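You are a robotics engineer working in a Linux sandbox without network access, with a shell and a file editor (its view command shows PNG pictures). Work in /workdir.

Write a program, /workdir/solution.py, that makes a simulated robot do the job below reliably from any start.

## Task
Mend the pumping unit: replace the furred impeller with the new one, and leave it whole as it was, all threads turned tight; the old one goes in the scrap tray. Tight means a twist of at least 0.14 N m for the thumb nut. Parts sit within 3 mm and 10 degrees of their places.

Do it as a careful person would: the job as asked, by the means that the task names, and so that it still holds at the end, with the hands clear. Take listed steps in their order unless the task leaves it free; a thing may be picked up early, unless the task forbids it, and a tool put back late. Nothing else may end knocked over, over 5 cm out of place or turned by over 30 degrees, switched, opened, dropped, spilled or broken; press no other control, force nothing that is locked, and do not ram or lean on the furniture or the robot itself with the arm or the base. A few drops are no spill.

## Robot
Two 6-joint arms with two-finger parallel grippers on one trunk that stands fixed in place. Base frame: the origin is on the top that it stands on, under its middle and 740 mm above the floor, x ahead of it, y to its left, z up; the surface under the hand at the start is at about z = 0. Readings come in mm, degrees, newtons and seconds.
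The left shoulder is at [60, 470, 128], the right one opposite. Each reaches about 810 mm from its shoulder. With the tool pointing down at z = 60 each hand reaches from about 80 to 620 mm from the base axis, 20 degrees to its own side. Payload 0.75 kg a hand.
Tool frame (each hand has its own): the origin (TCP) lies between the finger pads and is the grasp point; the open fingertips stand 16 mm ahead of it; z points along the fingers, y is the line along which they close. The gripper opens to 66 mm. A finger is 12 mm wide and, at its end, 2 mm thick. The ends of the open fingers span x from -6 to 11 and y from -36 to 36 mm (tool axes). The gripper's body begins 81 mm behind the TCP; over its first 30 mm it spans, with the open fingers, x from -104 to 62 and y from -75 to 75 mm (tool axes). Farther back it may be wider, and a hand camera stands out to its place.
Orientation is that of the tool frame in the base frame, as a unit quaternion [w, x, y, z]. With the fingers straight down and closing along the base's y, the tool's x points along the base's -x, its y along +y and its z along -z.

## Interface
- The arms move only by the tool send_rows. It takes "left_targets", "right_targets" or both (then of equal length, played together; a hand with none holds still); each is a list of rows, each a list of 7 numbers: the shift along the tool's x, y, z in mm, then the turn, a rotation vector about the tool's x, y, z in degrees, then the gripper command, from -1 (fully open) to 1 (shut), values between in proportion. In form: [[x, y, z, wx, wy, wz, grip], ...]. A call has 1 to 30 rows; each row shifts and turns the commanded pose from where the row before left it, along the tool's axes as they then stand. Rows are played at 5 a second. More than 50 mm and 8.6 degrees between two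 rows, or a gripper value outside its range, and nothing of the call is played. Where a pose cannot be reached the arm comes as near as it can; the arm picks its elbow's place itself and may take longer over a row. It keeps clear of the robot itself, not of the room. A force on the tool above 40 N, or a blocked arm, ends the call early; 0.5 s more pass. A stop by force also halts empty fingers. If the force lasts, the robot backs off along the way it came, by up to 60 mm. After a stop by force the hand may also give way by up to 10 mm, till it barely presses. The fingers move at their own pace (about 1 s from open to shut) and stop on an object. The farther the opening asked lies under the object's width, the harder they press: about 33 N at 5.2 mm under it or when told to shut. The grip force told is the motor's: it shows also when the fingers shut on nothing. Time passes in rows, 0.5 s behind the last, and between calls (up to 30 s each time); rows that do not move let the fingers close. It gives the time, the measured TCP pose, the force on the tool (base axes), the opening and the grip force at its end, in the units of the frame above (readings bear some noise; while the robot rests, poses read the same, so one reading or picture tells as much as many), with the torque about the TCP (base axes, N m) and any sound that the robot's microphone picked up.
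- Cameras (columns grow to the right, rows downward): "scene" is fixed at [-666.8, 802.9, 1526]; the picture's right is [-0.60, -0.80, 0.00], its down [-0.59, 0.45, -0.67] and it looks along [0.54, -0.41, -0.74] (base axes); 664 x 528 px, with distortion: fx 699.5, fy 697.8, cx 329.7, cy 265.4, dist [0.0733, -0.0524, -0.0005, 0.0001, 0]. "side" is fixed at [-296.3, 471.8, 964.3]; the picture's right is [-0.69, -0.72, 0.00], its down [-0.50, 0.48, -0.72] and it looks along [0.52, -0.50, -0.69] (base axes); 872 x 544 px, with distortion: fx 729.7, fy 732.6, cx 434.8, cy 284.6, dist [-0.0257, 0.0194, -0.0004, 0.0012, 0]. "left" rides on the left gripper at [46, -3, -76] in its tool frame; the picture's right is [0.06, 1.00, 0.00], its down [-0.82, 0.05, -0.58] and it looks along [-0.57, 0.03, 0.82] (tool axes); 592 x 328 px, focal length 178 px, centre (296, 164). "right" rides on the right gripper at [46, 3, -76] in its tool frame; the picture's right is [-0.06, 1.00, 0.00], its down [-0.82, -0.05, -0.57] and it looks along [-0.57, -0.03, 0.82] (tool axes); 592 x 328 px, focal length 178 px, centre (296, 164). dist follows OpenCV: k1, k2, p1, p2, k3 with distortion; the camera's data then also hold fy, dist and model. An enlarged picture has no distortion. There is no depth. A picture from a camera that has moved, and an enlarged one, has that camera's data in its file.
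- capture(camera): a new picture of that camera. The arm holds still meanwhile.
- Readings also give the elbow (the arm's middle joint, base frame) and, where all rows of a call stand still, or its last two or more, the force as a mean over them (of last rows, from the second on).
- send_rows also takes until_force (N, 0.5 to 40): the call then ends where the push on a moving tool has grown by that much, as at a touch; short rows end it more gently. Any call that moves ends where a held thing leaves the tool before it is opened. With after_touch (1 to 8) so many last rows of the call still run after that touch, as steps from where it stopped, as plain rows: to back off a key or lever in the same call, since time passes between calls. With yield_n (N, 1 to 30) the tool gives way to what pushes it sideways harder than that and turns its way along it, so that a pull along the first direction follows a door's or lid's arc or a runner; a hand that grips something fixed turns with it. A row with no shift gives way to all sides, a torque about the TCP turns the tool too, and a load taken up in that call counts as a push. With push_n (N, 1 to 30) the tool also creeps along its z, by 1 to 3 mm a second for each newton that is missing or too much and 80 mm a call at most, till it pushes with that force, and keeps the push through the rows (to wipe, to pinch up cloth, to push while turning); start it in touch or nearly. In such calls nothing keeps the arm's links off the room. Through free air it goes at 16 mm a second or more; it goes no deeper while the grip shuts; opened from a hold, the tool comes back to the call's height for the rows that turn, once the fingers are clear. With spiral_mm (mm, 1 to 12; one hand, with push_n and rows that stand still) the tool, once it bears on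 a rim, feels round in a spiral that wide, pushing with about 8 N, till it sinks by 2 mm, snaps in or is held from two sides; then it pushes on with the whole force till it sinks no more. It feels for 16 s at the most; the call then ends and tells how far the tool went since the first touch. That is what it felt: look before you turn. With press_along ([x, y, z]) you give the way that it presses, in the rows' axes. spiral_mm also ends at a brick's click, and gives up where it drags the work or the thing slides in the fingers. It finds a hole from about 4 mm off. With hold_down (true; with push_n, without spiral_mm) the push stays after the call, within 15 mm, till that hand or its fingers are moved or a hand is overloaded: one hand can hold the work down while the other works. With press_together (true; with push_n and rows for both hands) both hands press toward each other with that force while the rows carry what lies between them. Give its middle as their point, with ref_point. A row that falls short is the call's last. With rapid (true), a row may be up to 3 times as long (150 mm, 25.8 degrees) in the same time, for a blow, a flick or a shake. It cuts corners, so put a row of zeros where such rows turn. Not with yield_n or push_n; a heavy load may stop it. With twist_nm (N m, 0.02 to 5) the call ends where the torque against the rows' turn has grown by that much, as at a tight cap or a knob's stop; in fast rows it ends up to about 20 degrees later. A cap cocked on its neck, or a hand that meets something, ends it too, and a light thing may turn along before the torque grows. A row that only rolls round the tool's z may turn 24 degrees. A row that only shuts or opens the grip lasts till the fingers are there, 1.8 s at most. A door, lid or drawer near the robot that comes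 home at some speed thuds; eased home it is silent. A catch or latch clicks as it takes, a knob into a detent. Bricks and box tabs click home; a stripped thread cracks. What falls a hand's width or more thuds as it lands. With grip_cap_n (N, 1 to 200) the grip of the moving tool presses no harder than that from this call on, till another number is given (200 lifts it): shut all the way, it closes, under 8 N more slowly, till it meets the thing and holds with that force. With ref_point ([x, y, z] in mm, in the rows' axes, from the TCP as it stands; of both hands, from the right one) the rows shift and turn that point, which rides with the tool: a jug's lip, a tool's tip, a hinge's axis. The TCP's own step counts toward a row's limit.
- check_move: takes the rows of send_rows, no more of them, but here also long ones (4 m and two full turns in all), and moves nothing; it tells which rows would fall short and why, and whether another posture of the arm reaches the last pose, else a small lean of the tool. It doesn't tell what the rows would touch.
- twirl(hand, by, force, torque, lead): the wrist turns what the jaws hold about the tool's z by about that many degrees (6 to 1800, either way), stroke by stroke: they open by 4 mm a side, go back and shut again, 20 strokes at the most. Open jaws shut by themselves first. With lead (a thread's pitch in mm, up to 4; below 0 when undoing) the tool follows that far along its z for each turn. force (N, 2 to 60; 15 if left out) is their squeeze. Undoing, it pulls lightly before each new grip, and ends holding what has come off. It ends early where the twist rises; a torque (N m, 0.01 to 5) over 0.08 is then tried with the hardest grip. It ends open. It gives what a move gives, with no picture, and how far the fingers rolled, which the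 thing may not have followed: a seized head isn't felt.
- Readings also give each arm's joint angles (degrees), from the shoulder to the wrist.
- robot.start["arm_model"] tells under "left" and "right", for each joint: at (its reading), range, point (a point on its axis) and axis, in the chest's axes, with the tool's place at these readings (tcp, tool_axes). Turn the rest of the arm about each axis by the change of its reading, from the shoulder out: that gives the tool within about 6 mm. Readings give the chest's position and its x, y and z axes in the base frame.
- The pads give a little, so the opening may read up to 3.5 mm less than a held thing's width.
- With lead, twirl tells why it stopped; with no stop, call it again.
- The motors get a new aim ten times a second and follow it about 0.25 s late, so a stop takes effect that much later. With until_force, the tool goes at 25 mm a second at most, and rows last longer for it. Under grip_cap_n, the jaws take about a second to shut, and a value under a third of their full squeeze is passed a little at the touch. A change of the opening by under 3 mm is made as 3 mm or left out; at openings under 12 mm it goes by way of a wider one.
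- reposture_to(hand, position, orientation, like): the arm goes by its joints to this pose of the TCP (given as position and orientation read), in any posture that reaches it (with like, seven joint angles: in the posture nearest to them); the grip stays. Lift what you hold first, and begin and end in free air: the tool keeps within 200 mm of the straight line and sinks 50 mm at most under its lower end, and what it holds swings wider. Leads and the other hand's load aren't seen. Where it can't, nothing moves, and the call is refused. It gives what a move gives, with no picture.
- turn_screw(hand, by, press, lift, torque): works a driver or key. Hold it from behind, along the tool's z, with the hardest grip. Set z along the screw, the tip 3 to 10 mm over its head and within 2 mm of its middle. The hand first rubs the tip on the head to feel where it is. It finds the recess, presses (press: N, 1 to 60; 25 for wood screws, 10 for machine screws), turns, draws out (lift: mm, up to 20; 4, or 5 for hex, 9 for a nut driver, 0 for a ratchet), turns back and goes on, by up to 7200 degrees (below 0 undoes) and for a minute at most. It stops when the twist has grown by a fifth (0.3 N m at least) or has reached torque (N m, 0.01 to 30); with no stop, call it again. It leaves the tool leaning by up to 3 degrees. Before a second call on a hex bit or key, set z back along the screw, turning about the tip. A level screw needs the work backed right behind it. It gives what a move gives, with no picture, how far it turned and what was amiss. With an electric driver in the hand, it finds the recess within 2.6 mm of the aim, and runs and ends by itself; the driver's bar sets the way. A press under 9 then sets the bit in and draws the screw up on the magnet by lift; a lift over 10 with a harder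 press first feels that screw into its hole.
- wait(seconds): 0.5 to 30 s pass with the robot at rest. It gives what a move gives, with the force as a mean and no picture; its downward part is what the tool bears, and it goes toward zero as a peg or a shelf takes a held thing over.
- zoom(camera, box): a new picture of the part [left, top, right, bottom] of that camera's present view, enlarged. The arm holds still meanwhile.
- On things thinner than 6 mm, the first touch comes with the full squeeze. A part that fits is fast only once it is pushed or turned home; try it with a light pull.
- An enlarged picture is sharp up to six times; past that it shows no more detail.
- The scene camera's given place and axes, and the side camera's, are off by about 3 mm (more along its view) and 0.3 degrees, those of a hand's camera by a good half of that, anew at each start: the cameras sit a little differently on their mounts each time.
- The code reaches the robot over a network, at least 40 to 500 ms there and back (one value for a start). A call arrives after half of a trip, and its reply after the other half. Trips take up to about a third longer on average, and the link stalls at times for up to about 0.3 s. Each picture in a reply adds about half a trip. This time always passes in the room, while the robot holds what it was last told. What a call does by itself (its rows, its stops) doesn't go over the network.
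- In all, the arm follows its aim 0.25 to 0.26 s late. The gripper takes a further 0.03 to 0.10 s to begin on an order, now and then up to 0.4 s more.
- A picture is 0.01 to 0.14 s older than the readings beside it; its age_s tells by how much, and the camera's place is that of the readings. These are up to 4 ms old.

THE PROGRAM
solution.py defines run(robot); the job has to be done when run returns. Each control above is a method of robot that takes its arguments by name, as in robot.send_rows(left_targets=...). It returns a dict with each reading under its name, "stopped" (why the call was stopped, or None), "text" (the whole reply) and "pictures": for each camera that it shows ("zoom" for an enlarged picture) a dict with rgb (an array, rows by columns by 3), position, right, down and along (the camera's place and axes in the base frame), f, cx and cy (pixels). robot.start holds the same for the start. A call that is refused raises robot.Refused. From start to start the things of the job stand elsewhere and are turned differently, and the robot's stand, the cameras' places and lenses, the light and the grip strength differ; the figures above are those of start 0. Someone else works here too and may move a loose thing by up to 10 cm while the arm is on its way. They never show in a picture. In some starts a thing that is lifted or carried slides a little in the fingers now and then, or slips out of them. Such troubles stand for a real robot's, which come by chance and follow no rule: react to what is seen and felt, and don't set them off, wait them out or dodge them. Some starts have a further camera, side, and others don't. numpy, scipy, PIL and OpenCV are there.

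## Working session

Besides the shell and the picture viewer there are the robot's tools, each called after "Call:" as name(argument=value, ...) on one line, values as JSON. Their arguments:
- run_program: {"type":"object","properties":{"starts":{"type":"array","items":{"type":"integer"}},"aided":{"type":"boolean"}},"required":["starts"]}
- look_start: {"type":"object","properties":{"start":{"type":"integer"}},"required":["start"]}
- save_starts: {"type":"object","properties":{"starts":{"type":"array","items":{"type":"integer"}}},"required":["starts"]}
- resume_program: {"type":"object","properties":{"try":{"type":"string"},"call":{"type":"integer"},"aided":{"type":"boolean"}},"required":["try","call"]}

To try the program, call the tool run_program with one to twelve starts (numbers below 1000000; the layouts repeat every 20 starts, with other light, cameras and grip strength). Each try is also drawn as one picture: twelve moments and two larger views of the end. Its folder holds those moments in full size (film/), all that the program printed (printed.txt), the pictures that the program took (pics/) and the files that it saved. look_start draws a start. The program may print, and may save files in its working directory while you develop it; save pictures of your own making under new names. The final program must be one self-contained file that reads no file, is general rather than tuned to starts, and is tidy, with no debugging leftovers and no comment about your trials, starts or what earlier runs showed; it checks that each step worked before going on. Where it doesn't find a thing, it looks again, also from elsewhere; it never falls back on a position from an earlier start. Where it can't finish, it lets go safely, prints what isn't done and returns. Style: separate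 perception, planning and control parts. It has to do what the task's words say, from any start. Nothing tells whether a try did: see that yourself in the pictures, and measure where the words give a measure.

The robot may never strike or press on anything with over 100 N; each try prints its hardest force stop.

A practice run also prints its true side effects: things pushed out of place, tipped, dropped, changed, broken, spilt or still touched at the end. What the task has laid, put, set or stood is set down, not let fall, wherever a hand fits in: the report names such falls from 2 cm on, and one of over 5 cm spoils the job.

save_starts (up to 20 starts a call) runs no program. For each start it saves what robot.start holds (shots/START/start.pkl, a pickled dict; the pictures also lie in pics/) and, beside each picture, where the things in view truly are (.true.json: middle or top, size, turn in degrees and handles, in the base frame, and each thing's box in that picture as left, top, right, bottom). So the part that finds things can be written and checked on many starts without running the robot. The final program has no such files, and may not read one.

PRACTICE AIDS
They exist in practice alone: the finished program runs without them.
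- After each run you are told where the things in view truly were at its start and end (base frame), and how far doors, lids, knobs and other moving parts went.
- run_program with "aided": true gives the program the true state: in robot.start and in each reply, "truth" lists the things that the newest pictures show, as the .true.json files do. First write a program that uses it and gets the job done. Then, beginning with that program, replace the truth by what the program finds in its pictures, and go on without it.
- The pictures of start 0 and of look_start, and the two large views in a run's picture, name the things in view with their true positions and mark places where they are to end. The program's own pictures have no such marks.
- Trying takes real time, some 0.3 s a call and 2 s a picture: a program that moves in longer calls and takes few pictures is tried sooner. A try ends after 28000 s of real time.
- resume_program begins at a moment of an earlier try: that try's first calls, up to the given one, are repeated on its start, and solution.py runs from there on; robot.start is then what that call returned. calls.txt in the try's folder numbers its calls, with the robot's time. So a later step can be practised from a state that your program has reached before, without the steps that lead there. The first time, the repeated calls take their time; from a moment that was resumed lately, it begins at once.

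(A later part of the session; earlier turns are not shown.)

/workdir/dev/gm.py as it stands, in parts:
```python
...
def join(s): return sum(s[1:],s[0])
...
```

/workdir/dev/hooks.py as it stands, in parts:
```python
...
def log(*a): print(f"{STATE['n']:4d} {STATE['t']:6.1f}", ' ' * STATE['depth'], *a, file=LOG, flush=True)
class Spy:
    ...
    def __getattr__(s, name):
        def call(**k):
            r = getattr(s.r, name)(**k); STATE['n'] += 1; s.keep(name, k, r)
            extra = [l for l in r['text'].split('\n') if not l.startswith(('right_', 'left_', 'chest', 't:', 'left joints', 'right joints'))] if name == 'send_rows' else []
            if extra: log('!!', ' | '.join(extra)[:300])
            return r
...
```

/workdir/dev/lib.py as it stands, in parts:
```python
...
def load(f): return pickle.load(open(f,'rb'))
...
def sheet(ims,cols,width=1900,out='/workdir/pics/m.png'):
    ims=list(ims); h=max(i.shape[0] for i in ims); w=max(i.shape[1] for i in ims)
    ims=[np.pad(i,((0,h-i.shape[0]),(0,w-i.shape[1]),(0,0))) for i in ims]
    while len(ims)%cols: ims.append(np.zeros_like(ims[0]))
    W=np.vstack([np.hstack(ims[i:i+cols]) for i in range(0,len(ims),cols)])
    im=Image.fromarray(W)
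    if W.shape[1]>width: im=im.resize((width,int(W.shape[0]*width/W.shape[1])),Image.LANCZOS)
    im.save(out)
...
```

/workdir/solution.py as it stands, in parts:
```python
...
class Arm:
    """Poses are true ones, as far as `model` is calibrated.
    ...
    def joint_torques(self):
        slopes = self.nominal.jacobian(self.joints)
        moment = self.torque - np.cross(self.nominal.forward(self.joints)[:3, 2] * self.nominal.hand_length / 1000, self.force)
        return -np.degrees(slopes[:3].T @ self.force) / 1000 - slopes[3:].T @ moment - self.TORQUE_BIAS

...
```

```bash
cd /workdir && for r in 035_start9 035_start5; do n=$(grep -m1 "enter thumb" runs/$r/log.txt | awk '{print $1}'); m=$(grep -m1 "slipped" runs/$r/log.txt | awk '{print $1}'); echo $r $n $m; dev/L $r $((n-7)) $((m+3)) "hover\|raised" | cut -c1-140 | head -48; done
```

```text
035_start9 287 355
 280 567.0 !! stops so far: 1, the hardest at 44 N
 281 568.6 !! stops so far: 1, the hardest at 44 N
 282 570.2 !! stops so far: 1, the hardest at 44 N
 283 571.9 !! stops so far: 1, the hardest at 44 N
 284 573.5 !! stops so far: 1, the hardest at 44 N
 284 573.5 settle l err [ 2.1 -1. 4.8 -2.4 -8. -1. ] at <302.6 378.3 20.0 y-60.7 t8.4> F[-0. 1.3 9.9] tw -0.03 o 34.3 q6 39 
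 285 574.9 !! stops so far: 1, the hardest at 44 N
 286 576.4 !! stops so far: 1, the hardest at 44 N
 286 576.4 shut l 200 at <302.4 377.6 20.0 y-60.7 t8.4> F[-0.4 -0.3 0.3] tw -0.00 o 20.7 q6 39 
 287 578.8 !! stops so far: 1, the hardest at 44 N
 287 578.8 move l err [ 3.2 -1.4 6.6 -0.7 -1.7 0.1] at <305.5 376.2 56.7 y-60.4 t10.2> F[ 0.6 -0.6 -6.5] tw 0.02 o 20.7 q6 39 
 287 578.8 enter thumb nut
 288 581.7 !! stops so far: 1, the hardest at 44 N
 288 581.7 move l err [-0.7 0.4 0.1 0.1 -0.2 0. ] at <304.8 376.6 237.3 y-60.4 t10.3> F[ 1.4 0.1 -4.7] tw -0.04 o 20.7 q6 39 
 289 585.9 !! stops so far: 1, the hardest at 44 N
 290 589.7 !! stops so far: 1, the hardest at 44 N
 290 589.7 move l err [ 0.5 -1.2 0. 0.5 -0.5 0. ] at <295.7 101.9 237.3 y102.8 t8.2> F[-6.2 9.7 -6.1] tw -0.00 o 20.7 q6 -160 
 291 591.8 !! stops so far: 1, the hardest at 44 N
 291 591.8 move l err [-1.2 -1.7 -2. 0.3 0.3 0. ] at <294.0 101.4 203.5 y102.8 t8.7> F[ 7.1 -10.6 3.2] tw 0.04 o 20.7 q6 -159 
 292 591.8 * measure_held thumb nut <292.3 98.6 181.0 y-46.5 t0.4> -> <292.9 99.5 183.2 y-46.5 t0.5> 0.78/57 TRUE [301.0, 97.0] z182.0 y-34.
 293 591.8 * pump top off by [-1.1 1.4 1. ] 0 y0.2 t0.3> 0.77/95
 294 594.9 !! stops so far: 1, the hardest at 44 N
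 294 594.9 move l err [-0.3 -0.1 -3.2 0.2 0.2 -0.1] at <294.2 101.9 196.1 y102.8 t8.6> F[ 7.4 -10.3 3.2] tw -0.09 o 20.7 q6 -159 
 295 597.7 !! stops so far: 1, the hardest at 44 N
 295 597.7 move l err [-0.1 0.5 1.4 -0.1 -0.2 -0.1] at <294.5 102.6 186.7 y102.7 t8.1> F[ 5.9 -9.1 5.1] tw 0.00 o 20.3 q6 -159 
 295 597.7 screw_on
 296 604.3 !! stops so far: 1, the hardest at 44 N
 297 609.3 !! stops so far: 1, the hardest at 44 N
 297 609.3 roll l 319.08 at <292.8 100.3 186.0 y143.6 t7.8> F[-0.3 -3.8 -4.6] tw 0.04 o 20.3 q6 160 False
 297 609.3 regrip_nut 167.99 -160.00
 298 610.9 !! stops so far: 1, the hardest at 44 N
 299 612.1 !! stops so far: 1, the hardest at 44 N
 300 616.2 !! stops so far: 1, the hardest at 44 N
 300 616.2 roll l -319.67 at <292.9 100.6 186.5 y103.0 t7.8> F[ 0.3 -0.9 0.3] tw -0.02 o 33.9 q6 -159 False
 300 616.2 grip left thumb nut <293.6 100.2 186.0 y103.0 t0.0> 22
 301 618.1 !! stops so far: 1, the hardest at 44 N
 302 619.5 !! stops so far: 1, the hardest at 44 N
 302 619.5 shut l 22 at <294.5 101.4 186.8 y103.4 t7.8> F[ 0.9 -0.7 0. ] tw 0.01 o 21.1 q6 -160 
 303 625.3 !! stops so far: 1, the hardest at 44 N
 304 630.4 !! stops so far: 1, the hardest at 44 N
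 304 630.4 roll l 319.79 at <294.9 98.5 186.9 y143.7 t7.2> F[ 2.9 -5.2 0.2] tw 0.06 o 20.3 q6 160 False
 304 630.4 regrip_nut 167.28 -160.00
 305 632.0 !! stops so far: 1, the hardest at 44 N
 306 633.6 !! stops so far: 1, the hardest at 44 N
 307 637.6 !! stops so far: 1, the hardest at 44 N
 307 637.6 roll l -319.29 at <294.5 99.4 187.5 y103.3 t7.4> F[ 2. -3.3 0.3] tw 0.02 o 33.1 q6 -160 False
 307 637.6 grip left thumb nut <293.6 100.2 185.3 y103.3 t0.0> 22
 308 639.2 !! stops so far: 1, the hardest at 44 N
035_start5 267 340
 260 473.4 !! stops so far: 1, the hardest at 40 N
 261 474.8 !! stops so far: 1, the hardest at 40 N
 262 476.2 !! stops so far: 1, the hardest at 40 N
 263 477.6 !! stops so far: 1, the hardest at 40 N
 264 479.0 !! stops so far: 1, the hardest at 40 N
 264 479.0 settle l err [ 1.6 -0.6 4.5 -3.1 -6.2 -1.4] at <286.5 334.8 19.1 y-76.4 t7.0> F[ 2.3 2.9 10. ] tw -0.02 o 34.2 q6 49 
 265 480.0 !! stops so far: 1, the hardest at 40 N
 266 481.2 !! stops so far: 1, the hardest at 40 N
 266 481.2 shut l 200 at <286.1 332.6 18.9 y-75.8 t7.5> F[ 1.8 -0.2 0.1] tw 0.04 o 20.2 q6 48 
 267 483.4 !! stops so far: 1, the hardest at 40 N
 267 483.4 move l err [ 3.7 -3.3 7.5 -1.1 -1.6 0.5] at <289.8 329.3 56.4 y-75.2 t9.5> F[ 0.5 0.4 -7.4] tw -0.07 o 20.2 q6 47 
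 267 483.4 enter thumb nut
 268 486.1 !! stops so far: 1, the hardest at 40 N
 268 486.1 move l err [-2.1 2. -0.3 -0.3 -0.3 -0.2] at <287.7 331.3 236.5 y-75.3 t9.9> F[ 0.5 -1.2 -5.6] tw 0.01 o 20.2 q6 48 
 269 492.7 !! stops so far: 1, the hardest at 40 N
 269 492.7 move l err [ 1.1 -1.4 -1.3 0.3 -0.8 0.1] at <150.6 46.6 235.5 y82.4 t7.3> F[-2.9 13. -7.2] tw -0.01 o 20.2 q6 -156 
 270 494.5 !! stops so far: 1, the hardest at 40 N
 270 494.5 move l err [-1.4 -0.7 -2.3 0.7 -0.2 0.1] at <148.1 47.3 202.7 y82.5 t8.0> F[ 3.4 -13.9 3.6] tw 0.03 o 20.2 q6 -156 
 271 494.5 * measure_held thumb nut <145.6 44.9 180.7 y-37.1 t0.7> -> <146.6 46.4 181.9 y-37.1 t0.9> 0.79/56 TRUE [151.0, 48.0] z183.0 y11.0
 272 494.5 * pump top off by [-1.1 2. -0.5] y-0.6 t0.4> 0.65/83
 273 496.8 !! stops so far: 1, the hardest at 40 N
 273 496.8 move l err [ 0.8 -0.3 -3.3 0.4 0.1 -0.2] at <149.1 46.2 196.5 y82.2 t7.5> F[ 3.4 -13.5 3.6] tw 0.04 o 20.2 q6 -156 
 274 498.2 !! stops so far: 1, the hardest at 40 N
 275 499.6 !! stops so far: 1, the hardest at 40 N
 276 501.0 !! stops so far: 1, the hardest at 40 N
 277 502.4 !! stops so far: 1, the hardest at 40 N
 278 503.8 !! stops so far: 1, the hardest at 40 N
 279 505.2 !! stops so far: 1, the hardest at 40 N
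 279 505.2 settle l err [-0.1 -0.3 -0.4 0.5 0.2 -0.4] at <148.2 46.2 196.9 y81.9 t7.6> F[ 0.6 -4. 1.6] tw 0.01 o 20.2 q6 -156 
 280 507.8 !! stops so far: 1, the hardest at 40 N
 280 507.8 move l err [ 0.7 0.6 2.4 -0.1 0.1 0. ] at <149.0 47.2 188.2 y82.3 t7.2> F[ 2.6 -7.8 4.2] tw -0.01 o 20.2 q6 -156 
 280 507.8 screw_on
 281 513.4 !! stops so far: 1, the hardest at 40 N
 282 518.2 !! stops so far: 1, the hardest at 40 N
 282 518.2 roll l 315.74 at <146.8 45.7 187.6 y126.4 t6.7> F[ 0.1 -9.5 3. ] tw 0.04 o 20.2 q6 160 False
 282 518.2 regrip_nut 167.99 -160.00
 283 519.5 !! stops so far: 1, the hardest at 40 N
 284 520.5 !! stops so far: 1, the hardest at 40 N
 285 524.3 !! stops so far: 1, the hardest at 40 N
 285 524.3 roll l -319.71 at <147.0 46.0 188.1 y86.3 t6.7> F[ 0.4 -0.9 -0.2] tw -0.01 o 34.2 q6 -160 False
 285 524.3 grip left thumb nut <146.9 45.3 186.0 y86.3 t0.0> 22
 286 525.7 !! stops so far: 1, the hardest at 40 N
 286 525.7 settle l err [ 0.3 -0.6 0.3 4.5 4.7 -0.2] at <147.2 44.8 186.3 y86.3 t6.5> F[ 2. -7.7 3.6] tw 0.02 o 34.2 q6 -160 
 287 527.1 !! stops so far: 1, the hardest at 40 N
 288 528.3 !! stops so far: 1, the hardest at 40 N
 288 528.3 shut l 22 at <148.1 45.2 186.1 y86.5 t6.5> F[ 1.2 -3.8 0.1] tw 0.03 o 20.9 q6 -160 
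 289 533.3 !! stops so far: 1, the hardest at 40 N
 290 538.1 !! stops so far: 1, the hardest at 40 N
```

```bash
cd /workdir && cat > dev/L <<'E'
#!/bin/bash
# L runglob from to [grep-v pattern]
grep -v '^ \[' /workdir/runs/$1/log.txt | awk -v a=$2 -v b=$3 '$1>=a && $1<=b' | sed 's/stops so far: [0-9]*, the hardest at [0-9]* N//' | grep -v "!! *$\|set_opening\|relax\|sight_pump\|measure_hold\|let_go${4:+\|$4}" | sed 's/  */ /g' | cut -c1-150
E
sed -i "s/'chest', 't:',/'chest', 't:', 'stops so far',/" dev/hooks.py
cat > dev/S <<'E'
#!/usr/bin/env python3
# S run side from to : heights and forces call by call
import sys,pickle,numpy as np
d=pickle.load(open(f'/workdir/runs/{sys.argv[1]}/rec.pkl','rb')); s=sys.argv[2]
for a in sys.argv[3:]:
    a,b=map(int,a.split('-')); print(a,' '.join('%.1f/%.0f'%(r[s+'_position'][2],r.get(s+'_mean force',r[s+'_contact_force'])[2]) for _,_,r in d['rec'][a:b+1]))
E
chmod +x dev/S; dev/S 035_start0 right 229-252 400-415 441-460; dev/L 035_start0 383 465 "hover\|grip \|shut\|look_for\|find\|fetch\|remove" | cut -c1-135; n=$(grep -m1 "refit new" runs/035_start13/log.txt | awk '{print $1}'); dev/L 035_start13 $n $((n+32)) "look_for" | cut -c1-140
```

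```text
229 202.9/4 187.4/11 187.4/5 187.3/-7 187.2/-4 185.2/4 185.1/6 184.3/11 182.2/9 181.8/17 181.7/4 181.1/7 178.0/11 172.9/20 169.8/24 169.8/29 169.6/31 169.3/20 168.9/23 167.9/29 162.3/26 161.4/47 161.4/-6 161.4/-5
400 189.8/-6 190.1/-1 190.0/3 189.5/4 186.9/5 179.1/12 179.1/12 179.1/10 179.1/11 179.0/11 178.9/15 178.7/12 177.8/19 177.7/32 177.8/5 177.8/4
441 253.9/-8 251.5/1 253.8/5 253.6/-3 210.5/6 210.3/13 211.1/-6 210.3/1 210.2/3 210.0/15 209.9/17 208.8/25 208.6/22 208.4/17 207.9/17 201.8/35 201.7/-12 201.7/-11 201.7/-11 204.3/-8
 383 706.9 * measure_part inlet cover <116.9 -67.3 -0.0 y15.0 t0.0> -> <118.6 -66.3 -0.3 y15.0 t0.5> 0.88/106 TRUE [118.0, -61.0] z0.0 
 384 710.0 move r err [-0.5 -0.1 0.8 -0.1 -0.1 -0.1] at <118.2 -63.4 30.5 y89.9 t0.1> F[0. 2.6 3.5] tw -0.03 o 54.4 q6 -6 
 387 714.3 settle r err [ 0.2 -0.1 -0.8 0.6 -0.3 -0.3] at <118.9 -63.4 26.9 y89.7 t0.6> F[ 0.5 7.2 -0. ] tw 0.02 o 54.4 q6 -6 
 390 719.2 move r err [-0.2 0.8 -2.9 0. 0.1 0. ] at <118.7 -62.8 54.1 y90.2 t0.8> F[-0.5 -0.8 -5.7] tw 0.03 o 40.0 q6 -7 
 390 719.2 enter inlet cover
 391 721.9 move r err [-0.1 0.2 4. 0.4 0.1 0.6] at <118.6 -62.7 246.1 y90.8 t1.1> F[-0.5 -7.5 -5.7] tw 0.01 o 40.0 q6 -7 
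 392 724.3 move r err [ 2.2 -0.1 -0.3 -0.1 0.2 -0.2] at <253.2 -4.3 241.8 y74.6 t0.6> F[ -6.3 -16.3 -9. ] tw -0.04 o 40.0 q6 -6 
 393 726.2 move r err [ 1.7 -0.7 -4.9 -0.3 0.1 -0.4] at <252.7 -4.8 193.3 y74.5 t0.5> F[ 6.8 17.6 4.6] tw -0.02 o 40.0 q6 -5 
 394 726.2 * measure_held inlet cover <252.0 -7.7 166.1 y-0.7 t0.3> -> <252.4 -6.8 165.8 y-0.7 t0.9> 0.86/78 TRUE [252.0, -2.0] z166.0 
 395 726.2 * pump top off by [ 0. 1.8 -0.2] y-0.5 t0.3> 0.90/56
 396 728.7 move r err [-0.5 -0.8 -1.4 0.1 0.1 -0.1] at <250.2 -6.1 193.1 y74.8 t1.3> F[ 6.9 16.9 5. ] tw 0.01 o 40.0 q6 -5 
 404 740.2 settle r err [-0.3 0.1 -1.4 0.3 -0. -0. ] at <250.4 -5.2 190.7 y74.8 t1.6> F[ 3.5 10.4 4.8] tw -0.05 o 40.0 q6 -5 
 405 743.1 move r err [ 0.2 0.8 4.8 0.9 -0.2 -0.1] at <250.9 -4.5 182.8 y74.7 t2.2> F[ 3.7 12.9 11.8] tw -0.02 o 40.0 q6 -5 
 405 743.1 press_home inlet cover
 406 744.9 move r err [-0.1 0.2 3.2 0.2 -0.1 -0. ] at <250.8 -4.3 182.8 y74.7 t2.4> F[ 2.9 9.9 12.5] tw -0.00 o 40.0 q6 -5 
 412 754.8 !! heard: snap | 
 413 756.5 strain r err [-0.2 -0.5 9.9 -0.3 -0. -0. ] at <250.7 -5.0 181.4 y74.7 t2.0> F[ 2.9 10. 32.1] tw -0.07 o 40.0 q6 -5 False
 416 761.4 move r err [ 0.5 -1.4 -2.9 0.1 0.1 0.1] at <251.0 -6.5 213.1 y74.8 t2.3> F[ -6.2 -15.3 -6.9] tw -0.04 o 54.0 q6 -6 
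 416 761.4 inspect inlet cover
 417 761.4 * pump top off by [-0.3 0. -0.3] y-0.5 t0.4> 0.78/50
 418 761.4 * measure_on_pump inlet cover <250.5 -6.9 154.0 y-0.5 t0.0> -> <250.3 -6.8 154.3 y-0.5 t0.6> 0.91/107 TRUE [250.0, 0.0] z154
 418 761.4 refit strainer
 419 764.0 move r err [-0.9 -0.6 -0.1 -0.2 0.2 0.2] at <250.5 -7.1 230.9 y74.9 t2.0> F[ -6.3 -16. -8.2] tw -0.04 o 54.0 q6 -6 
 420 766.8 move r err [ 2.9 -2.5 3.1 1.1 -0.5 0.1] at <170.7 -175.2 308.1 y71.7 t1.2> F[3.3 8.3 5.2] tw 0.00 o 54.0 q6 0 
 422 766.8 * measure_on_table strainer <172.0 -176.0 0.0 y0.1 t0.0> -> <167.2 -174.7 4.1 y0.1 t0.3> 0.90/65 TRUE [167.0, -167.0] z0.0 y
 422 766.8 pick_up right strainer
 424 771.5 move r err [-3. -0.9 5.2 -0.1 -0.2 -0.5] at <164.9 -172.7 111.9 y74.6 t0.2> F[0.8 1.4 3.9] tw -0.01 o 45.9 q6 -2 
 425 771.5 * measure_part strainer <167.2 -174.7 0.0 y0.1 t0.0> -> <167.8 -174.1 1.9 y0.1 t0.4> 0.91/62 TRUE [167.0, -167.0] z0.0 y-90.
 426 774.5 move r err [-0.1 2.8 -1.5 -0.1 -0.2 -0. ] at <168.5 -168.4 76.0 y75.1 t0.2> F[-0.1 1.6 3.9] tw -0.09 o 45.9 q6 -2 
 427 775.9 settle r err [ 0.4 0.6 0.4 -0.5 -0. 0.1] at <169.0 -170.6 75.8 y75.2 t0.5> F[0.5 3.9 0.1] tw -0.04 o 45.9 q6 -3 
 430 780.9 move r err [-0.6 -0.4 -1.3 -0.2 0.2 0.3] at <169.2 -171.3 104.3 y75.7 t0.7> F[-0.2 0.2 -6.3] tw 0.04 o 32.6 q6 -3 
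 430 780.9 enter strainer
 431 783.5 move r err [ 3.5 -2.6 -0.4 0.1 -0.1 0.2] at <172.6 -173.9 288.3 y75.9 t0.6> F[-2.8 -7.4 -6.8] tw 0.02 o 32.6 q6 -4 
 432 786.2 move r err [-1.6 1.6 0.6 -0.4 0.2 0.1] at <249.5 -1.8 289.3 y74.9 t7.8> F[ -5.8 -14.6 -9.6] tw 0.01 o 32.2 q6 -5 
 433 788.1 move r err [ 0.2 0. -1.3 -0. 0.1 -0.1] at <251.4 -3.4 259.4 y74.8 t2.9> F[-3.2 -7. -3.4] tw -0.04 o 32.2 q6 -5 
 434 788.1 * measure_held strainer <252.2 -2.8 185.6 y-0.4 t3.4> -> <252.5 -1.9 184.4 y-0.4 t3.5> 0.43/22 TRUE [252.0, 3.0] z178.0 y-93
 435 788.1 * pump top off by [-0.2 -0.3 -0.3] y-0.4 t0.3> 0.87/45
 436 790.5 move r err [ 1. 1.3 1.8 0.2 -0.1 -0. ] at <252.2 -2.1 258.5 y74.8 t2.3> F[ -5.9 -16.7 -9.4] tw 0.05 o 32.2 q6 -5 
 444 802.1 settle r err [ 0.4 -0.8 3.7 -0.1 0. -0.1] at <251.5 -4.2 257.9 y74.8 t1.5> F[-2. -5. -2.5] tw -0.03 o 32.2 q6 -5 
 445 808.2 move r err [-0.4 -0.1 2.3 0.5 0. -0. ] at <250.8 -3.5 215.0 y74.8 t0.1> F[ 5. 12.3 6.2] tw -0.04 o 32.2 q6 -5 
 445 808.2 press_home strainer
 446 810.4 move r err [-0.4 -0.6 9. 1. -0.5 -0.2] at <250.3 -4.1 214.7 y74.7 t1.1> F[ 6.2 15.1 13.1] tw 0.02 o 32.2 q6 -5 
 452 820.3 !! heard: snap | 
 457 827.9 !! | stopped in row 2 (right hand): the force on the tool passed its limit at 40 N (the readings are from after the stop); t
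 458 829.0 strain r err [ 0.6 0.1 8.5 -0.5 -0.1 0. ] at <251.4 -3.4 206.2 y74.9 t0.6> F[ -5.8 -15.1 -11.3] tw -0.01 o 32.6 q6 -5 False
 461 834.0 move r err [ 0.2 0.1 -0.9 -0.3 0. 0. ] at <251.1 -4.3 241.1 y74.9 t1.0> F[ -6.5 -17.1 -8.8] tw -0.07 o 46.2 q6 -5 
 461 834.0 inspect strainer
 462 834.0 * pump top off by [ 0.2 0.2 -0.2] y-0.3 t0.4> 0.85/47
 463 834.0 * measure_on_pump strainer <250.5 -6.9 134.0 y-0.4 t0.0> -> <249.6 -7.4 134.9 y-0.4 t0.5> 0.92/65 TRUE [250.0, 0.0] z134.0 y
 463 834.0 withdraw
 463 834.0 clear_hands
 464 836.8 move r err [-0. 1.1 -2.9 -0.4 0.3 0.1] at <250.9 -3.4 302.1 y74.8 t10.5> F[ 0.5 3.6 -1.4] tw -0.05 o 46.2 q6 -5 
 465 841.7 move r err [-0.8 -4.6 0.1 2. -1.1 -0.1] at <229.2 -474.8 330.1 y-0.1 t2.2> F[5.5 1.1 5.4] tw 0.03 o 46.2 q6 1 
 224 444.2 * measure_on_table furred impeller <162.5 -260.0 0.0 y14.8 t0.0> -> <161.3 -258.8 5.0 y14.9 t0.1> 0.94/177 TRUE [164.0, -261.0] z
 224 444.2 refit new impeller
 224 444.2 remove new impeller
 224 444.2 fetch new impeller
 224 444.2 find new impeller
 225 449.7 move r err [-0.4 0.9 -1.1 -0.2 0.3 0.4] at <341.0 -70.2 303.9 y54.3 t5.5> F[-10. -12.6 -10.6] tw 0.02 o 29.9 q6 -0 
 227 449.7 * measure_on_table new impeller <344.5 -71.5 0.0 y39.8 t0.0> -> <341.2 -71.4 1.0 y39.8 t0.3> 0.90/169 TRUE [345.0, -74.0] z0.0 y1
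 227 449.7 pick_up_anyhow new impeller .
 227 449.7 pick_up right new impeller .
 227 449.7 hover right new impeller <350.4 -72.3 29.8 y-5.2 t24.0>
 228 455.5 move r err [ 2.5 5.5 9.2 1.6 -1.9 0.1] at <352.9 -66.7 68.1 y-5.1 t22.3> F[0.3 2.3 6.9] tw 0.05 o 29.9 q6 49 
 229 455.5 * measure_part new impeller <341.2 -71.4 0.0 y39.8 t0.0> -> <341.4 -70.9 0.5 y39.8 t0.3> 0.93/78 TRUE [345.0, -74.0] z0.0 y129.0 
 229 455.5 grip right new impeller <350.6 -71.7 30.3 y-5.2 t24.0>
 230 459.1 move r err [ 3.2 3.3 13.2 1.5 -1.4 -0.2] at <353.8 -68.4 45.5 y-5.4 t22.8> F[1.5 2.6 5.8] tw -0.04 o 29.9 q6 48 
 233 464.0 settle r err [ 0.9 0.3 -0.8 1.5 -1.1 -1.5] at <351.4 -71.4 29.5 y-6.7 t23.1> F[7.9 7.9 0.7] tw -0.01 o 29.9 q6 48 
 235 467.0 shut r 200 at <351.3 -71.8 29.5 y-6.9 t23.1> F[2.5 3. 0.1] tw -0.01 o 16.9 q6 48 
 236 469.5 move r err [ 0.4 0. 2.1 0.1 -0.2 -0. ] at <351.7 -71.8 61.6 y-6.9 t23.0> F[-1.5 -1. -5.4] tw 0.02 o 16.9 q6 49 
 236 469.5 park right .
 236 469.5 set_down right <390.0 -115.0 0.0 y15.0 t0.0>
 237 472.4 move r err [ 0.4 -1.7 -2. -0.1 0.1 -0.1] at <352.1 -73.5 243.6 y-6.8 t21.3> F[-10.9 -9.9 -6.1] tw -0.02 o 16.9 q6 60 
 238 475.1 move r err [ 1.7 -0.5 2. 0.4 0. -0.2] at <399.8 -121.4 247.6 y-31.9 t23.3> F[17.4 12.2 7.9] tw -0.02 o 16.9 q6 76 
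 239 478.2 move r err [ 1.6 -1.4 -1.1 -0.2 0.2 -0.2] at <399.7 -122.3 62.8 y-31.9 t23.2> F[2.9 1.4 3.4] tw -0.02 o 16.9 q6 62 
 240 478.2 * measure_held new impeller <391.5 -116.4 33.9 y14.8 t0.3> -> <391.0 -116.9 34.1 y14.8 t0.3> 0.93/112 TRUE [394.0, -120.0] z33.0 
 241 481.4 move r err [ 0.2 1.4 0.4 0.1 0.1 -0.1] at <398.7 -118.9 34.2 y-31.8 t23.0> F[2.7 1.2 3.5] tw -0.03 o 16.7 q6 61 
 242 483.9 move r err [0. 1.3 1.5 0.4 0.3 0. ] at <398.5 -119.1 29.4 y-31.7 t23.3> F[6. 3.2 9.8] tw -0.01 o 16.9 q6 60 
 245 489.1 move r err [-1.2 0.1 -1.4 -0. -0. -0.2] at <397.7 -118.4 56.7 y-32.0 t23.3> F[-1.6 -1.5 -5.1] tw 0.06 o 29.9 q6 62 
 245 489.1 find new impeller
 246 491.8 move r err [-0.7 0.4 1.5 0.4 0.1 0. ] at <397.0 -118.0 232.5 y-32.0 t23.6> F[-14.1 -9.6 -7.1] tw -0.00 o 29.9 q6 74 
 247 496.7 move r err [-1.1 0.3 -1.4 0.5 0.9 -0.6] at <389.1 -112.6 303.6 y45.8 t5.4> F[-7.2 -7.9 -8.5] tw -0.03 o 29.9 q6 1 
 249 496.7 * measure_on_table new impeller <390.0 -110.5 0.0 y14.9 t0.0> -> <386.5 -110.0 0.7 y18.7 t0.8> 0.90/170 TRUE [394.0, -116.0] z0.0
 249 496.7 pick_up right new impeller
 249 496.7 hover right new impeller <389.2 -111.3 30.0 y-26.3 t0.0>
 250 501.7 move r err [ 2.5 4. 4.9 0.8 -0.8 0.2] at <391.7 -107.4 63.9 y-26.2 t1.1> F[1.7 1. 3.4] tw 0.04 o 29.9 q6 73 
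 251 501.7 * measure_part new impeller <386.5 -110.0 0.0 y18.7 t0.0> -> <386.7 -111.7 0.4 y18.7 t0.7> 0.97/87 TRUE [394.0, -116.0] z0.0 y109
 251 501.7 grip right new impeller <389.4 -113.0 30.4 y-26.3 t0.0>
 252 505.1 move r err [-0.9 1.2 1.1 0.1 -0.4 0.1] at <388.5 -111.8 33.5 y-26.2 t0.4> F[1.9 2.3 3.6] tw 0.00 o 29.9 q6 73 
```

```bash
cd /workdir && dev/L 035_start13 253 290 "look_for\|hover\|clear\|refit\|remove\|fetch" | cut -c1-140 | head -24; echo; for r in 0 9 13 5; do echo "== $r"; grep "heard" runs/035_start$r/log.txt | awk '{print $1,$5,$6,$7}' | tr '\n' ';'; echo; grep -E "measure_(on_table|part) (thumb|new|inlet|strainer)" runs/035_start$r/log.txt | sed -E 's/.*measure_([a-z_]*) ([a-z]*).*-> <[-0-9.]* [-0-9.]* ([-0-9.]*) .*> ([0-9.]*)\/.*/\1 \2 \3 \4/' | awk '$4>.55' | head -14 | tr '\n' ';'; echo; done
```

```text
 260 518.2 settle r err [ 1.8 1.7 14.2 -4.7 4.9 0.3] at <391.2 -111.2 44.6 y-25.9 t6.8> F[-9.8 -9.4 -0.8] tw 0.00 o 29.9 q6 72 
 262 520.9 shut r 200 at <391.6 -111.1 44.7 y-25.9 t6.6> F[-6.4 -6.3 0.4] tw -0.01 o 0.0 q6 72 
 263 522.3 grip raised Trouble('the fingers missed the new impeller')
 263 522.3 pick_up raised Trouble('the fingers missed the new impeller')
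 264 527.4 move r err [-1.2 -3.3 14.9 0.9 -1.3 0.2] at <390.6 -114.2 259.9 y-25.7 t4.4> F[-12.9 -13. -9.3] tw -0.01 o 30.1 q6 72 
 264 527.4 find new impeller
 265 531.5 move r err [-2.3 -2.1 9.6 1.8 -1.3 -0.1] at <384.4 -113.8 314.6 y46.6 t7.4> F[10.9 10.7 8.2] tw -0.01 o 30.1 q6 0 
 267 531.5 * measure_on_table new impeller <383.5 -110.5 0.0 y18.7 t0.0> -> <385.7 -109.6 0.4 y18.8 t0.9> 0.90/170 TRUE [394.0, -116.0] z0.0
 267 531.5 find new impeller
 268 534.7 move r err [-3.6 -4.3 9.9 0.4 -0.4 0.1] at <382.1 -114.0 314.9 y47.1 t5.9> F[-11.5 -12.3 -12.2] tw -0.02 o 30.1 q6 -0 
 270 534.7 * measure_on_table new impeller <390.0 -110.5 0.0 y18.8 t0.0> -> <386.4 -111.0 0.5 y18.9 t0.7> 0.92/173 TRUE [394.0, -116.0] z0.0
 270 534.7 pick_up right new impeller
 271 540.0 move r err [ 2. 4.7 4.8 0.8 -1. -0.1] at <391.1 -107.6 63.8 y-26.1 t1.3> F[2.4 2.5 3.6] tw 0.01 o 30.1 q6 73 
 272 540.0 * measure_part new impeller <386.4 -111.0 0.0 y18.9 t0.0> -> <386.6 -111.3 0.5 y18.9 t0.7> 0.97/88 TRUE [394.0, -116.0] z0.0 y109
 272 540.0 grip right new impeller <389.3 -112.6 30.5 y-26.1 t0.0>
 273 543.4 move r err [ 1.8 -0.7 1.9 0.6 -0.3 -0. ] at <391.1 -113.3 34.4 y-26.1 t0.7> F[1.7 2. 3.5] tw 0.01 o 30.1 q6 72 
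 281 556.3 settle r err [ 1.3 1.6 13.4 -6.7 7.1 0.2] at <390.6 -111.0 43.9 y-25.5 t9.8> F[-10.3 -9.9 -0.9] tw -0.05 o 30.1 q6 72 
 283 559.2 shut r 200 at <391.1 -111.1 44.1 y-25.4 t9.8> F[-7.1 -7.1 0.4] tw 0.02 o 0.0 q6 72 
 284 560.8 grip raised Trouble('the fingers missed the new impeller')
 284 560.8 pick_up raised Trouble('the fingers missed the new impeller')
 285 565.9 move r err [-3.5 -5.1 16. 1.2 -1.4 -0. ] at <387.9 -116.2 261.0 y-25.7 t4.1> F[-12.8 -13.4 -10.1] tw 0.02 o 30.1 q6 72 
 285 565.9 find new impeller
 286 569.9 move r err [-0.2 -0.7 3.4 1.1 -0.8 -0.3] at <386.4 -112.0 308.4 y46.5 t6.6> F[13.6 13.6 11. ] tw -0.00 o 30.1 q6 0 
 288 569.9 * measure_on_table new impeller <390.0 -110.5 0.0 y18.9 t0.0> -> <386.3 -109.9 0.7 y18.7 t0.9> 0.92/173 TRUE [394.0, -116.0] z0.0

== 0
40 pop  ;71 pop  ;412 snap | stops;452 snap | stops;
on_table new 3.4 0.88;on_table new 2.4 0.91;part new 2.5 0.88;on_table thumb -1.2 0.62;part thumb -2.9 0.90;on_table inlet -0.9 0.82;part inlet -0.3 0.88;on_table strainer 4.1 0.90;part strainer 1.9 0.91;
== 9
44 pop  ;67 pop  ;
on_table new 3.0 0.94;on_table new 1.5 0.94;part new 1.7 0.90;on_table thumb -1.0 0.68;part thumb -2.8 0.88;on_table thumb -1.0 0.72;part thumb -3.1 0.90;
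== 13
72 pop  ;93 pop  ;
on_table new 0.9 0.86;on_table new 1.0 0.90;part new 0.5 0.93;on_table new 0.7 0.90;part new 0.4 0.97;on_table new 0.4 0.90;on_table new 0.5 0.92;part new 0.5 0.97;on_table new 0.7 0.92;on_table new 0.6 0.92;part new 0.5 0.92;on_table new 0.3 0.91;on_table new 0.5 0.91;part new 0.4 0.93;
== 5
41 pop  ;62 pop  ;
on_table new 0.6 0.95;on_table new -0.3 0.96;part new 0.2 0.88;on_table thumb -0.8 0.64;part thumb -3.4 0.91;on_table thumb -0.8 0.67;part thumb -3.8 0.94;
```

```bash
cd /workdir && cat > dev/lead.py <<'E'
# replays a run with its own program and prints the leads at moves
import sys,os,pickle,cv2,importlib.util,numpy as np
run=sys.argv[1]; d=pickle.load(open(f'/workdir/runs/{run}/rec.pkl','rb')); lo,hi=map(int,sys.argv[2:4])
os.makedirs('/tmp/rp',exist_ok=True); os.chdir('/tmp/rp')
sp=importlib.util.spec_from_file_location('solution',f'/workdir/runs/{run}/solution.py'); S=importlib.util.module_from_spec(sp); sys.modules['solution']=S; sp.loader.exec_module(S)
np.set_printoptions(precision=2,suppress=True,linewidth=200)
dec=lambda r:{**r,'pictures':{c:{**p,'rgb':cv2.imdecode(p['rgb'],1)} for c,p in r['pictures'].items()}}
class R:
    class Refused(Exception): pass
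    start=dec(d['rec'][0][2]); n=0
    def __getattr__(s,name):
        def call(**k):
            R.n+=1
            if R.n>hi: raise SystemExit
            return dec(d['rec'][R.n][2])
        return call
_p=S.Arm.play
def play(s,aims,pause=4):
    q0=s.joints.copy(); r=_p(s,aims,pause)
    if R.n>=lo: print(R.n,s.side[0],'q',s.joints[[1,2,4]],'dq',(s.joints-q0)[[1,2,4]],'aim-q',(s.aim-s.joints)[[1,2,4]],'felt',(s.GIVE*s.joint_torques())[[1,2,4]],'lead',s.lead[[1,2,4]])
    return r
S.Arm.play=play
S.run(R())
E
python3 dev/lead.py 035_start13 212 254 | cut -c1-170; python3 -c "
import pickle
d=pickle.load(open('/workdir/runs/035_start13/rec.pkl','rb'))
for n in (228,230,250): print(n,len(d['rec'][n][1]['right_targets']),d['rec'][n][2]['t']-d['rec'][n-1][2]['t'],d['rec'][n][2]['text'][-300:])"
```

```text
212 r q [-13.64 137.19  57.  ] dq [ 10.16  26.65 -36.73] aim-q [ 0.36  0.76 -0.38] felt [ 0.61  0.37 -0.12] lead [0.6  0.4  0.09]
214 r q [-10.06 141.23  48.22] dq [ 3.58  4.04 -8.79] aim-q [0.84 0.11 0.37] felt [ 0.68  0.39 -0.13] lead [0.6  0.38 0.11]
215 r q [ -9.22 141.29  47.94] dq [ 0.84  0.07 -0.27] aim-q [ 1.02  0.56 -0.86] felt [ 2.84  1.04 -0.22] lead [0.65 0.38 0.12]
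216 r q [ -9.15 141.18  48.19] dq [ 0.07 -0.11  0.25] aim-q [-0.07  0.11 -0.25] felt [ 0.55 -0.09  0.1 ] lead [0.65 0.38 0.12]
218 r q [-13.01 138.36  55.22] dq [-3.85 -2.82  7.07] aim-q [-1.1  -0.32  0.11] felt [-0.54 -0.43  0.1 ] lead [0.65 0.38 0.12]
219 r q [-23.43 113.17  90.66] dq [-10.42 -25.18  35.43] aim-q [-0.57 -0.55  0.41] felt [-0.49 -0.44  0.1 ] lead [0.58 0.41 0.11]
220 r q [-22.33  97.5  105.08] dq [  1.1  -15.67  14.42] aim-q [ 0.94 -0.39  0.04] felt [ 0.8  -0.38  0.12] lead [0.53 0.43 0.1 ]
225 r q [ 31.79  28.06 115.29] dq [ 54.12 -69.44  10.21] aim-q [-0.02  0.38 -0.43] felt [ 0.98 -0.    0.09] lead [0.53 0.4  0.11]
228 r q [41.29 60.56 91.86] dq [  9.51  32.5  -23.43] aim-q [ 1.23  0.96 -0.08] felt [2.53 0.88 0.26] lead [0.8  0.24 0.1 ]
230 r q [42.7  62.53 89.07] dq [ 1.41  1.97 -2.79] aim-q [2.77 0.66 0.24] felt [2.09 0.77 0.22] lead [1.28 0.49 0.17]
231 r q [42.84 63.69 87.52] dq [ 0.14  1.17 -1.55] aim-q [-0.14  1.9  -0.95] felt [-0.27  0.32 -0.11] lead [1.47 0.49 0.17]
232 r q [42.84 64.75 86.66] dq [-0.    1.06 -0.86] aim-q [ 0.    0.84 -0.18] felt [-0.3   0.34 -0.12] lead [1.47 0.49 0.17]
233 r q [42.78 65.66 85.91] dq [-0.06  0.9  -0.75] aim-q [0.06 0.15 0.39] felt [-0.17  0.4  -0.1 ] lead [1.47 0.49 0.17]
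236 r q [40.5  63.45 89.95] dq [-2.18 -2.38  4.13] aim-q [-1.26 -0.43  0.1 ] felt [-1.16 -0.43  0.13] lead [1.47 0.49 0.17]
237 r q [ 38.9   30.59 118.15] dq [ -1.6  -32.86  28.2 ] aim-q [ 2.2  -2.23  0.92] felt [ 0.99 -0.02 -0.03] lead [1.47 0.45 0.14]
238 r q [ 34.21  38.74 113.22] dq [-4.68  8.15 -4.93] aim-q [-1.37  0.93 -0.27] felt [-1.24  0.13 -0.1 ] lead [1.18 0.26 0.08]
239 r q [34.95 73.26 81.1 ] dq [  0.74  34.52 -32.11] aim-q [ 0.92  0.46 -0.34] felt [ 0.94  0.4  -0.1 ] lead [1.22 0.18 0.09]
241 r q [37.18 75.03 77.13] dq [ 2.23  1.77 -3.97] aim-q [ 0.85  0.7  -0.3 ] felt [ 1.05  0.41 -0.09] lead [1.05 0.31 0.1 ]
242 r q [37.55 75.43 76.51] dq [ 0.38  0.39 -0.62] aim-q [ 0.96  0.66 -0.45] felt [ 2.61  1.05 -0.2 ] lead [1.05 0.31 0.09]
243 r q [37.52 75.49 76.32] dq [-0.03  0.06 -0.2 ] aim-q [ 0.03 -0.06  0.2 ] felt [ 1.25  0.65 -0.24] lead [1.05 0.31 0.09]
245 r q [35.25 74.   79.66] dq [-2.32 -1.45  3.36] aim-q [-0.9  -0.85  0.57] felt [-0.97 -0.42  0.11] lead [1.05 0.31 0.09]
246 r q [ 32.59  44.64 109.1 ] dq [ -2.66 -29.37  29.43] aim-q [ 1.18 -0.47  0.18] felt [ 1.14 -0.19  0.11] lead [1.   0.37 0.1 ]
247 r q [ 48.83  -6.48 132.94] dq [ 16.25 -51.12  23.84] aim-q [ 0.12  0.35 -0.39] felt [0.29 0.27 0.02] lead [1.08 0.26 0.11]
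250 r q [ 96.1  -55.18 138.56] dq [ 47.26 -48.7    5.62] aim-q [ 1.91 -0.91  0.91] felt [ 0.98  0.08 -0.07] lead [1.08 0.26 0.07]
252 r q [101.02 -58.49 137.71] dq [ 4.93 -3.31 -0.85] aim-q [1.04 0.07 0.02] felt [ 0.97  0.   -0.12] lead [1.02 0.19 0.07]
253 r q [100.93 -58.38 138.64] dq [-0.1   0.11  0.92] aim-q [ 0.1   0.78 -0.71] felt [1.   0.91 0.1 ] lead [0.99 0.15 0.07]
254 r q [100.84 -58.33 138.59] dq [-0.09  0.05 -0.05] aim-q [ 0.09  0.96 -0.61] felt [0.57 0.65 0.04] lead [0.99 0.15 0.07]
calls 254 sim 508.3 real 19 cpu 16Traceback (most recent call last):
  File "<string>", line 4, in <module>
    for n in (228,230,250): print(n,len(d['rec'][n][1]['right_targets']),d['rec'][n][2]['t']-d['rec'][n-1][2]['t'],d['rec'][n][2]['text'][-300:])
                                                                                             ~~~~~~~~~~~~~~~~^^^^^
KeyError: 't'
```

```bash
cd /workdir && cat dev/t13.py | head -20; ls runs/035_start13/film; cat > dev/t19.py <<'E'
from lib import *
d=load('/workdir/runs/035_start13/rec.pkl')
ims=[cv2.imdecode(d['rec'][n][2]['pictures'][c]['rgb'],1) for n,c in ((0,'scene'),(226,'right'),(229,'right'),(248,'right'))]
sheet(ims,2)
for n in range(224,238): r=d['rec'][n][2]; print(n,r['t'],r['right_position'],r['right_joint angles'],r.get('right_mean force'),r['right_ft_torque'],r['right_elbow'])
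E
cd dev; python3 t19.py | cut -c1-200
```

```text
exec(open('/workdir/dev/lib.py').read())
d=load(glob.glob(f'/workdir/runs/{sys.argv[1]}*/rec.pkl')[0]); rec=d['rec']
ims=[]
for n,(name,k,r) in enumerate(rec):
    if int(sys.argv[2])<=n<=int(sys.argv[3]):
        for c,p in r['pictures'].items():
            im=cv2.imdecode(p['rgb'],1); g=170/np.percentile(im,80); im=np.clip(im*g,0,255).astype(np.uint8)
            s=min(630/im.shape[1],480/im.shape[0]); im=cv2.resize(im,None,fx=s,fy=s,interpolation=cv2.INTER_AREA); cv2.putText(im,f'{n} {c}',(4,16),0,.6,(0,255,255),2); ims.append(im)
sheet(ims,3)
print(len(ims))
00_0s.png
01_22s.png
02_65s.png
03_97s.png
04_128s.png
05_160s.png
06_225s.png
07_282s.png
08_356s.png
09_436s.png
10_605s.png
11_692s.pngTraceback (most recent call last):
  File "/workdir/dev/t19.py", line 3, in <module>
    ims=[cv2.imdecode(d['rec'][n][2]['pictures'][c]['rgb'],1) for n,c in ((0,'scene'),(226,'right'),(229,'right'),(248,'right'))]
                      ~~~~~~~~~~~~~~~~~~~~~~~~~~^^^
KeyError: 'right'
```

View /workdir/pics/m.png

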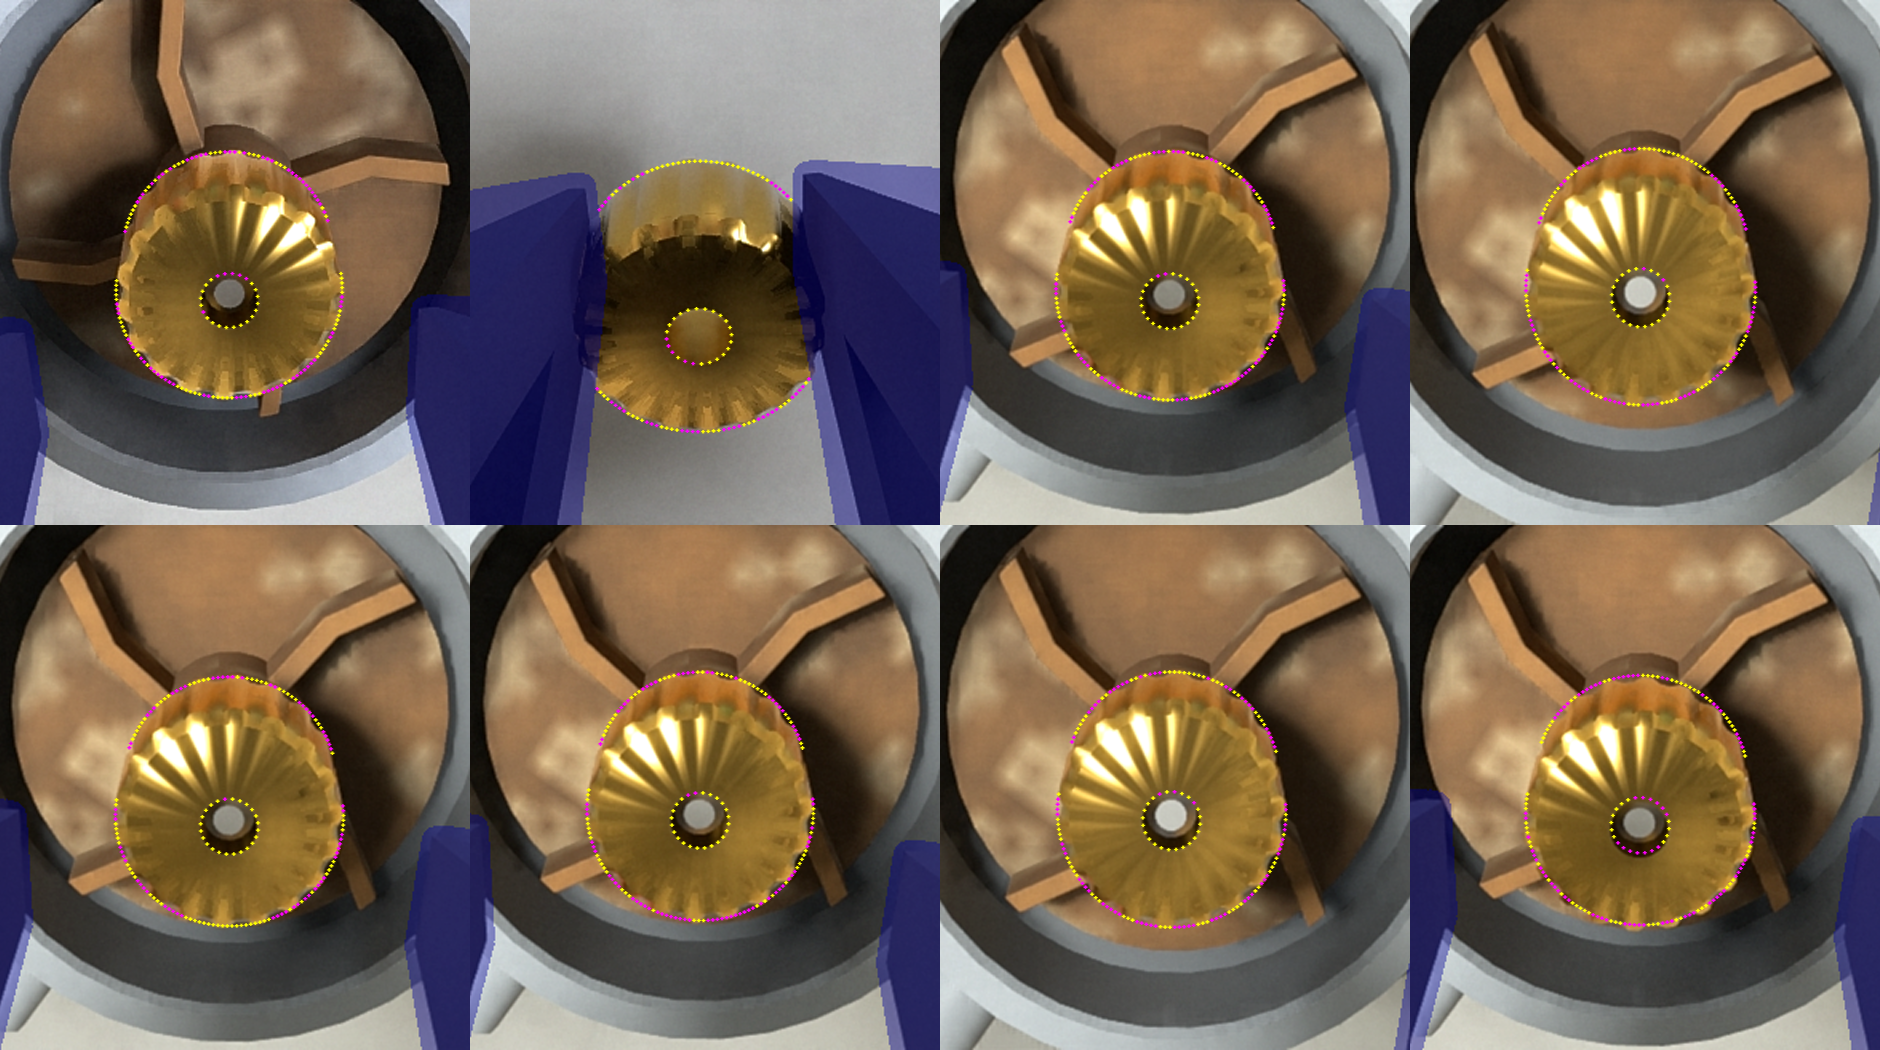

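```bash
cd /workdir/dev && cat > t19.py <<'E'
from lib import *
d=load('/workdir/runs/035_start13/rec.pkl')
ims=[cv2.imdecode(d['rec'][n][2]['pictures'][c]['rgb'],1) for n,c in ((0,'scene'),(226,'right'))]
sheet(ims,2)
for n in range(224,238): r=d['rec'][n][2]; print(n,r.get('t'),r.get('right_position'),r.get('right_joint angles'),r.get('right_mean force'),r.get('right_ft_torque'))
print(d['rec'][228][2]['text'][-200:])
E
python3 t19.py | cut -c1-200
```

```text
224 None None None None None
225 449.7 [344.7, -77.3, 303.6] [52.9, 32.2, 0.0, 27.4, 3.1, 115.7, -0.5] [-10.01, -12.61, -10.6] [0.11, -0.14, 0.01]
226 None None None None None
227 None None None None None
228 455.5 [357.5, -71.9, 71.6] [44.9, 41.3, 0.0, 60.6, 21.1, 91.9, 48.8] [0.34, 2.31, 6.87] [-0.2, -0.86, 0.05]
229 None None None None None
230 459.1 [358.5, -73.4, 49.1] [44.6, 42.8, 0.0, 62.3, 21.4, 89.3, 47.8] [1.5, 2.64, 5.75] [-0.11, -0.63, -0.06]
231 460.8 [358.6, -73.7, 41.8] [44.5, 42.8, 0.0, 63.8, 21.6, 87.5, 47.8] [7.31, 7.55, 0.49] [-0.14, 0.13, 0.07]
232 462.4 [356.9, -74.7, 36.9] [44.5, 42.8, 0.0, 64.9, 21.8, 86.5, 47.8] [7.65, 7.9, 0.39] [-0.14, 0.14, 0.1]
233 464.0 [356.3, -76.2, 33.1] [44.4, 42.8, 0.0, 65.7, 21.9, 85.9, 47.7] [7.92, 7.88, 0.74] [-0.16, 0.1, 0.08]
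234 465.6 [356.3, -76.4, 33.1] [44.3, 42.7, 0.0, 65.7, 21.9, 85.9, 47.7] [3.61, 4.34, -0.29] [0.07, -0.15, -0.07]
235 467.0 [356.2, -76.6, 33.1] [44.3, 42.7, 0.0, 65.7, 21.9, 86.0, 47.7] [2.52, 2.95, 0.05] [0.03, -0.17, -0.05]
236 469.5 [356.4, -76.8, 65.2] [44.3, 40.4, 0.0, 63.6, 21.8, 89.8, 49.2] [-1.53, -1.0, -5.42] [0.2, -0.12, -0.08]
237 472.4 [356.5, -81.0, 246.8] [43.9, 38.8, 0.0, 30.8, 25.0, 118.0, 59.7] [-10.88, -9.91, -6.09] [-0.09, -0.03, 0.01]
lbow: [232.2, -299.0, 313.9]
right joints allow a turn about the tool's z of: [120.0, -220.0]
chest position: [-0.0, -0.1, 128.0]
chest axes: [[1.0, 0.0, 0.0001], [0.0, 1.0, 0.0], [-0.0001, 0.0, 1.0]]
```

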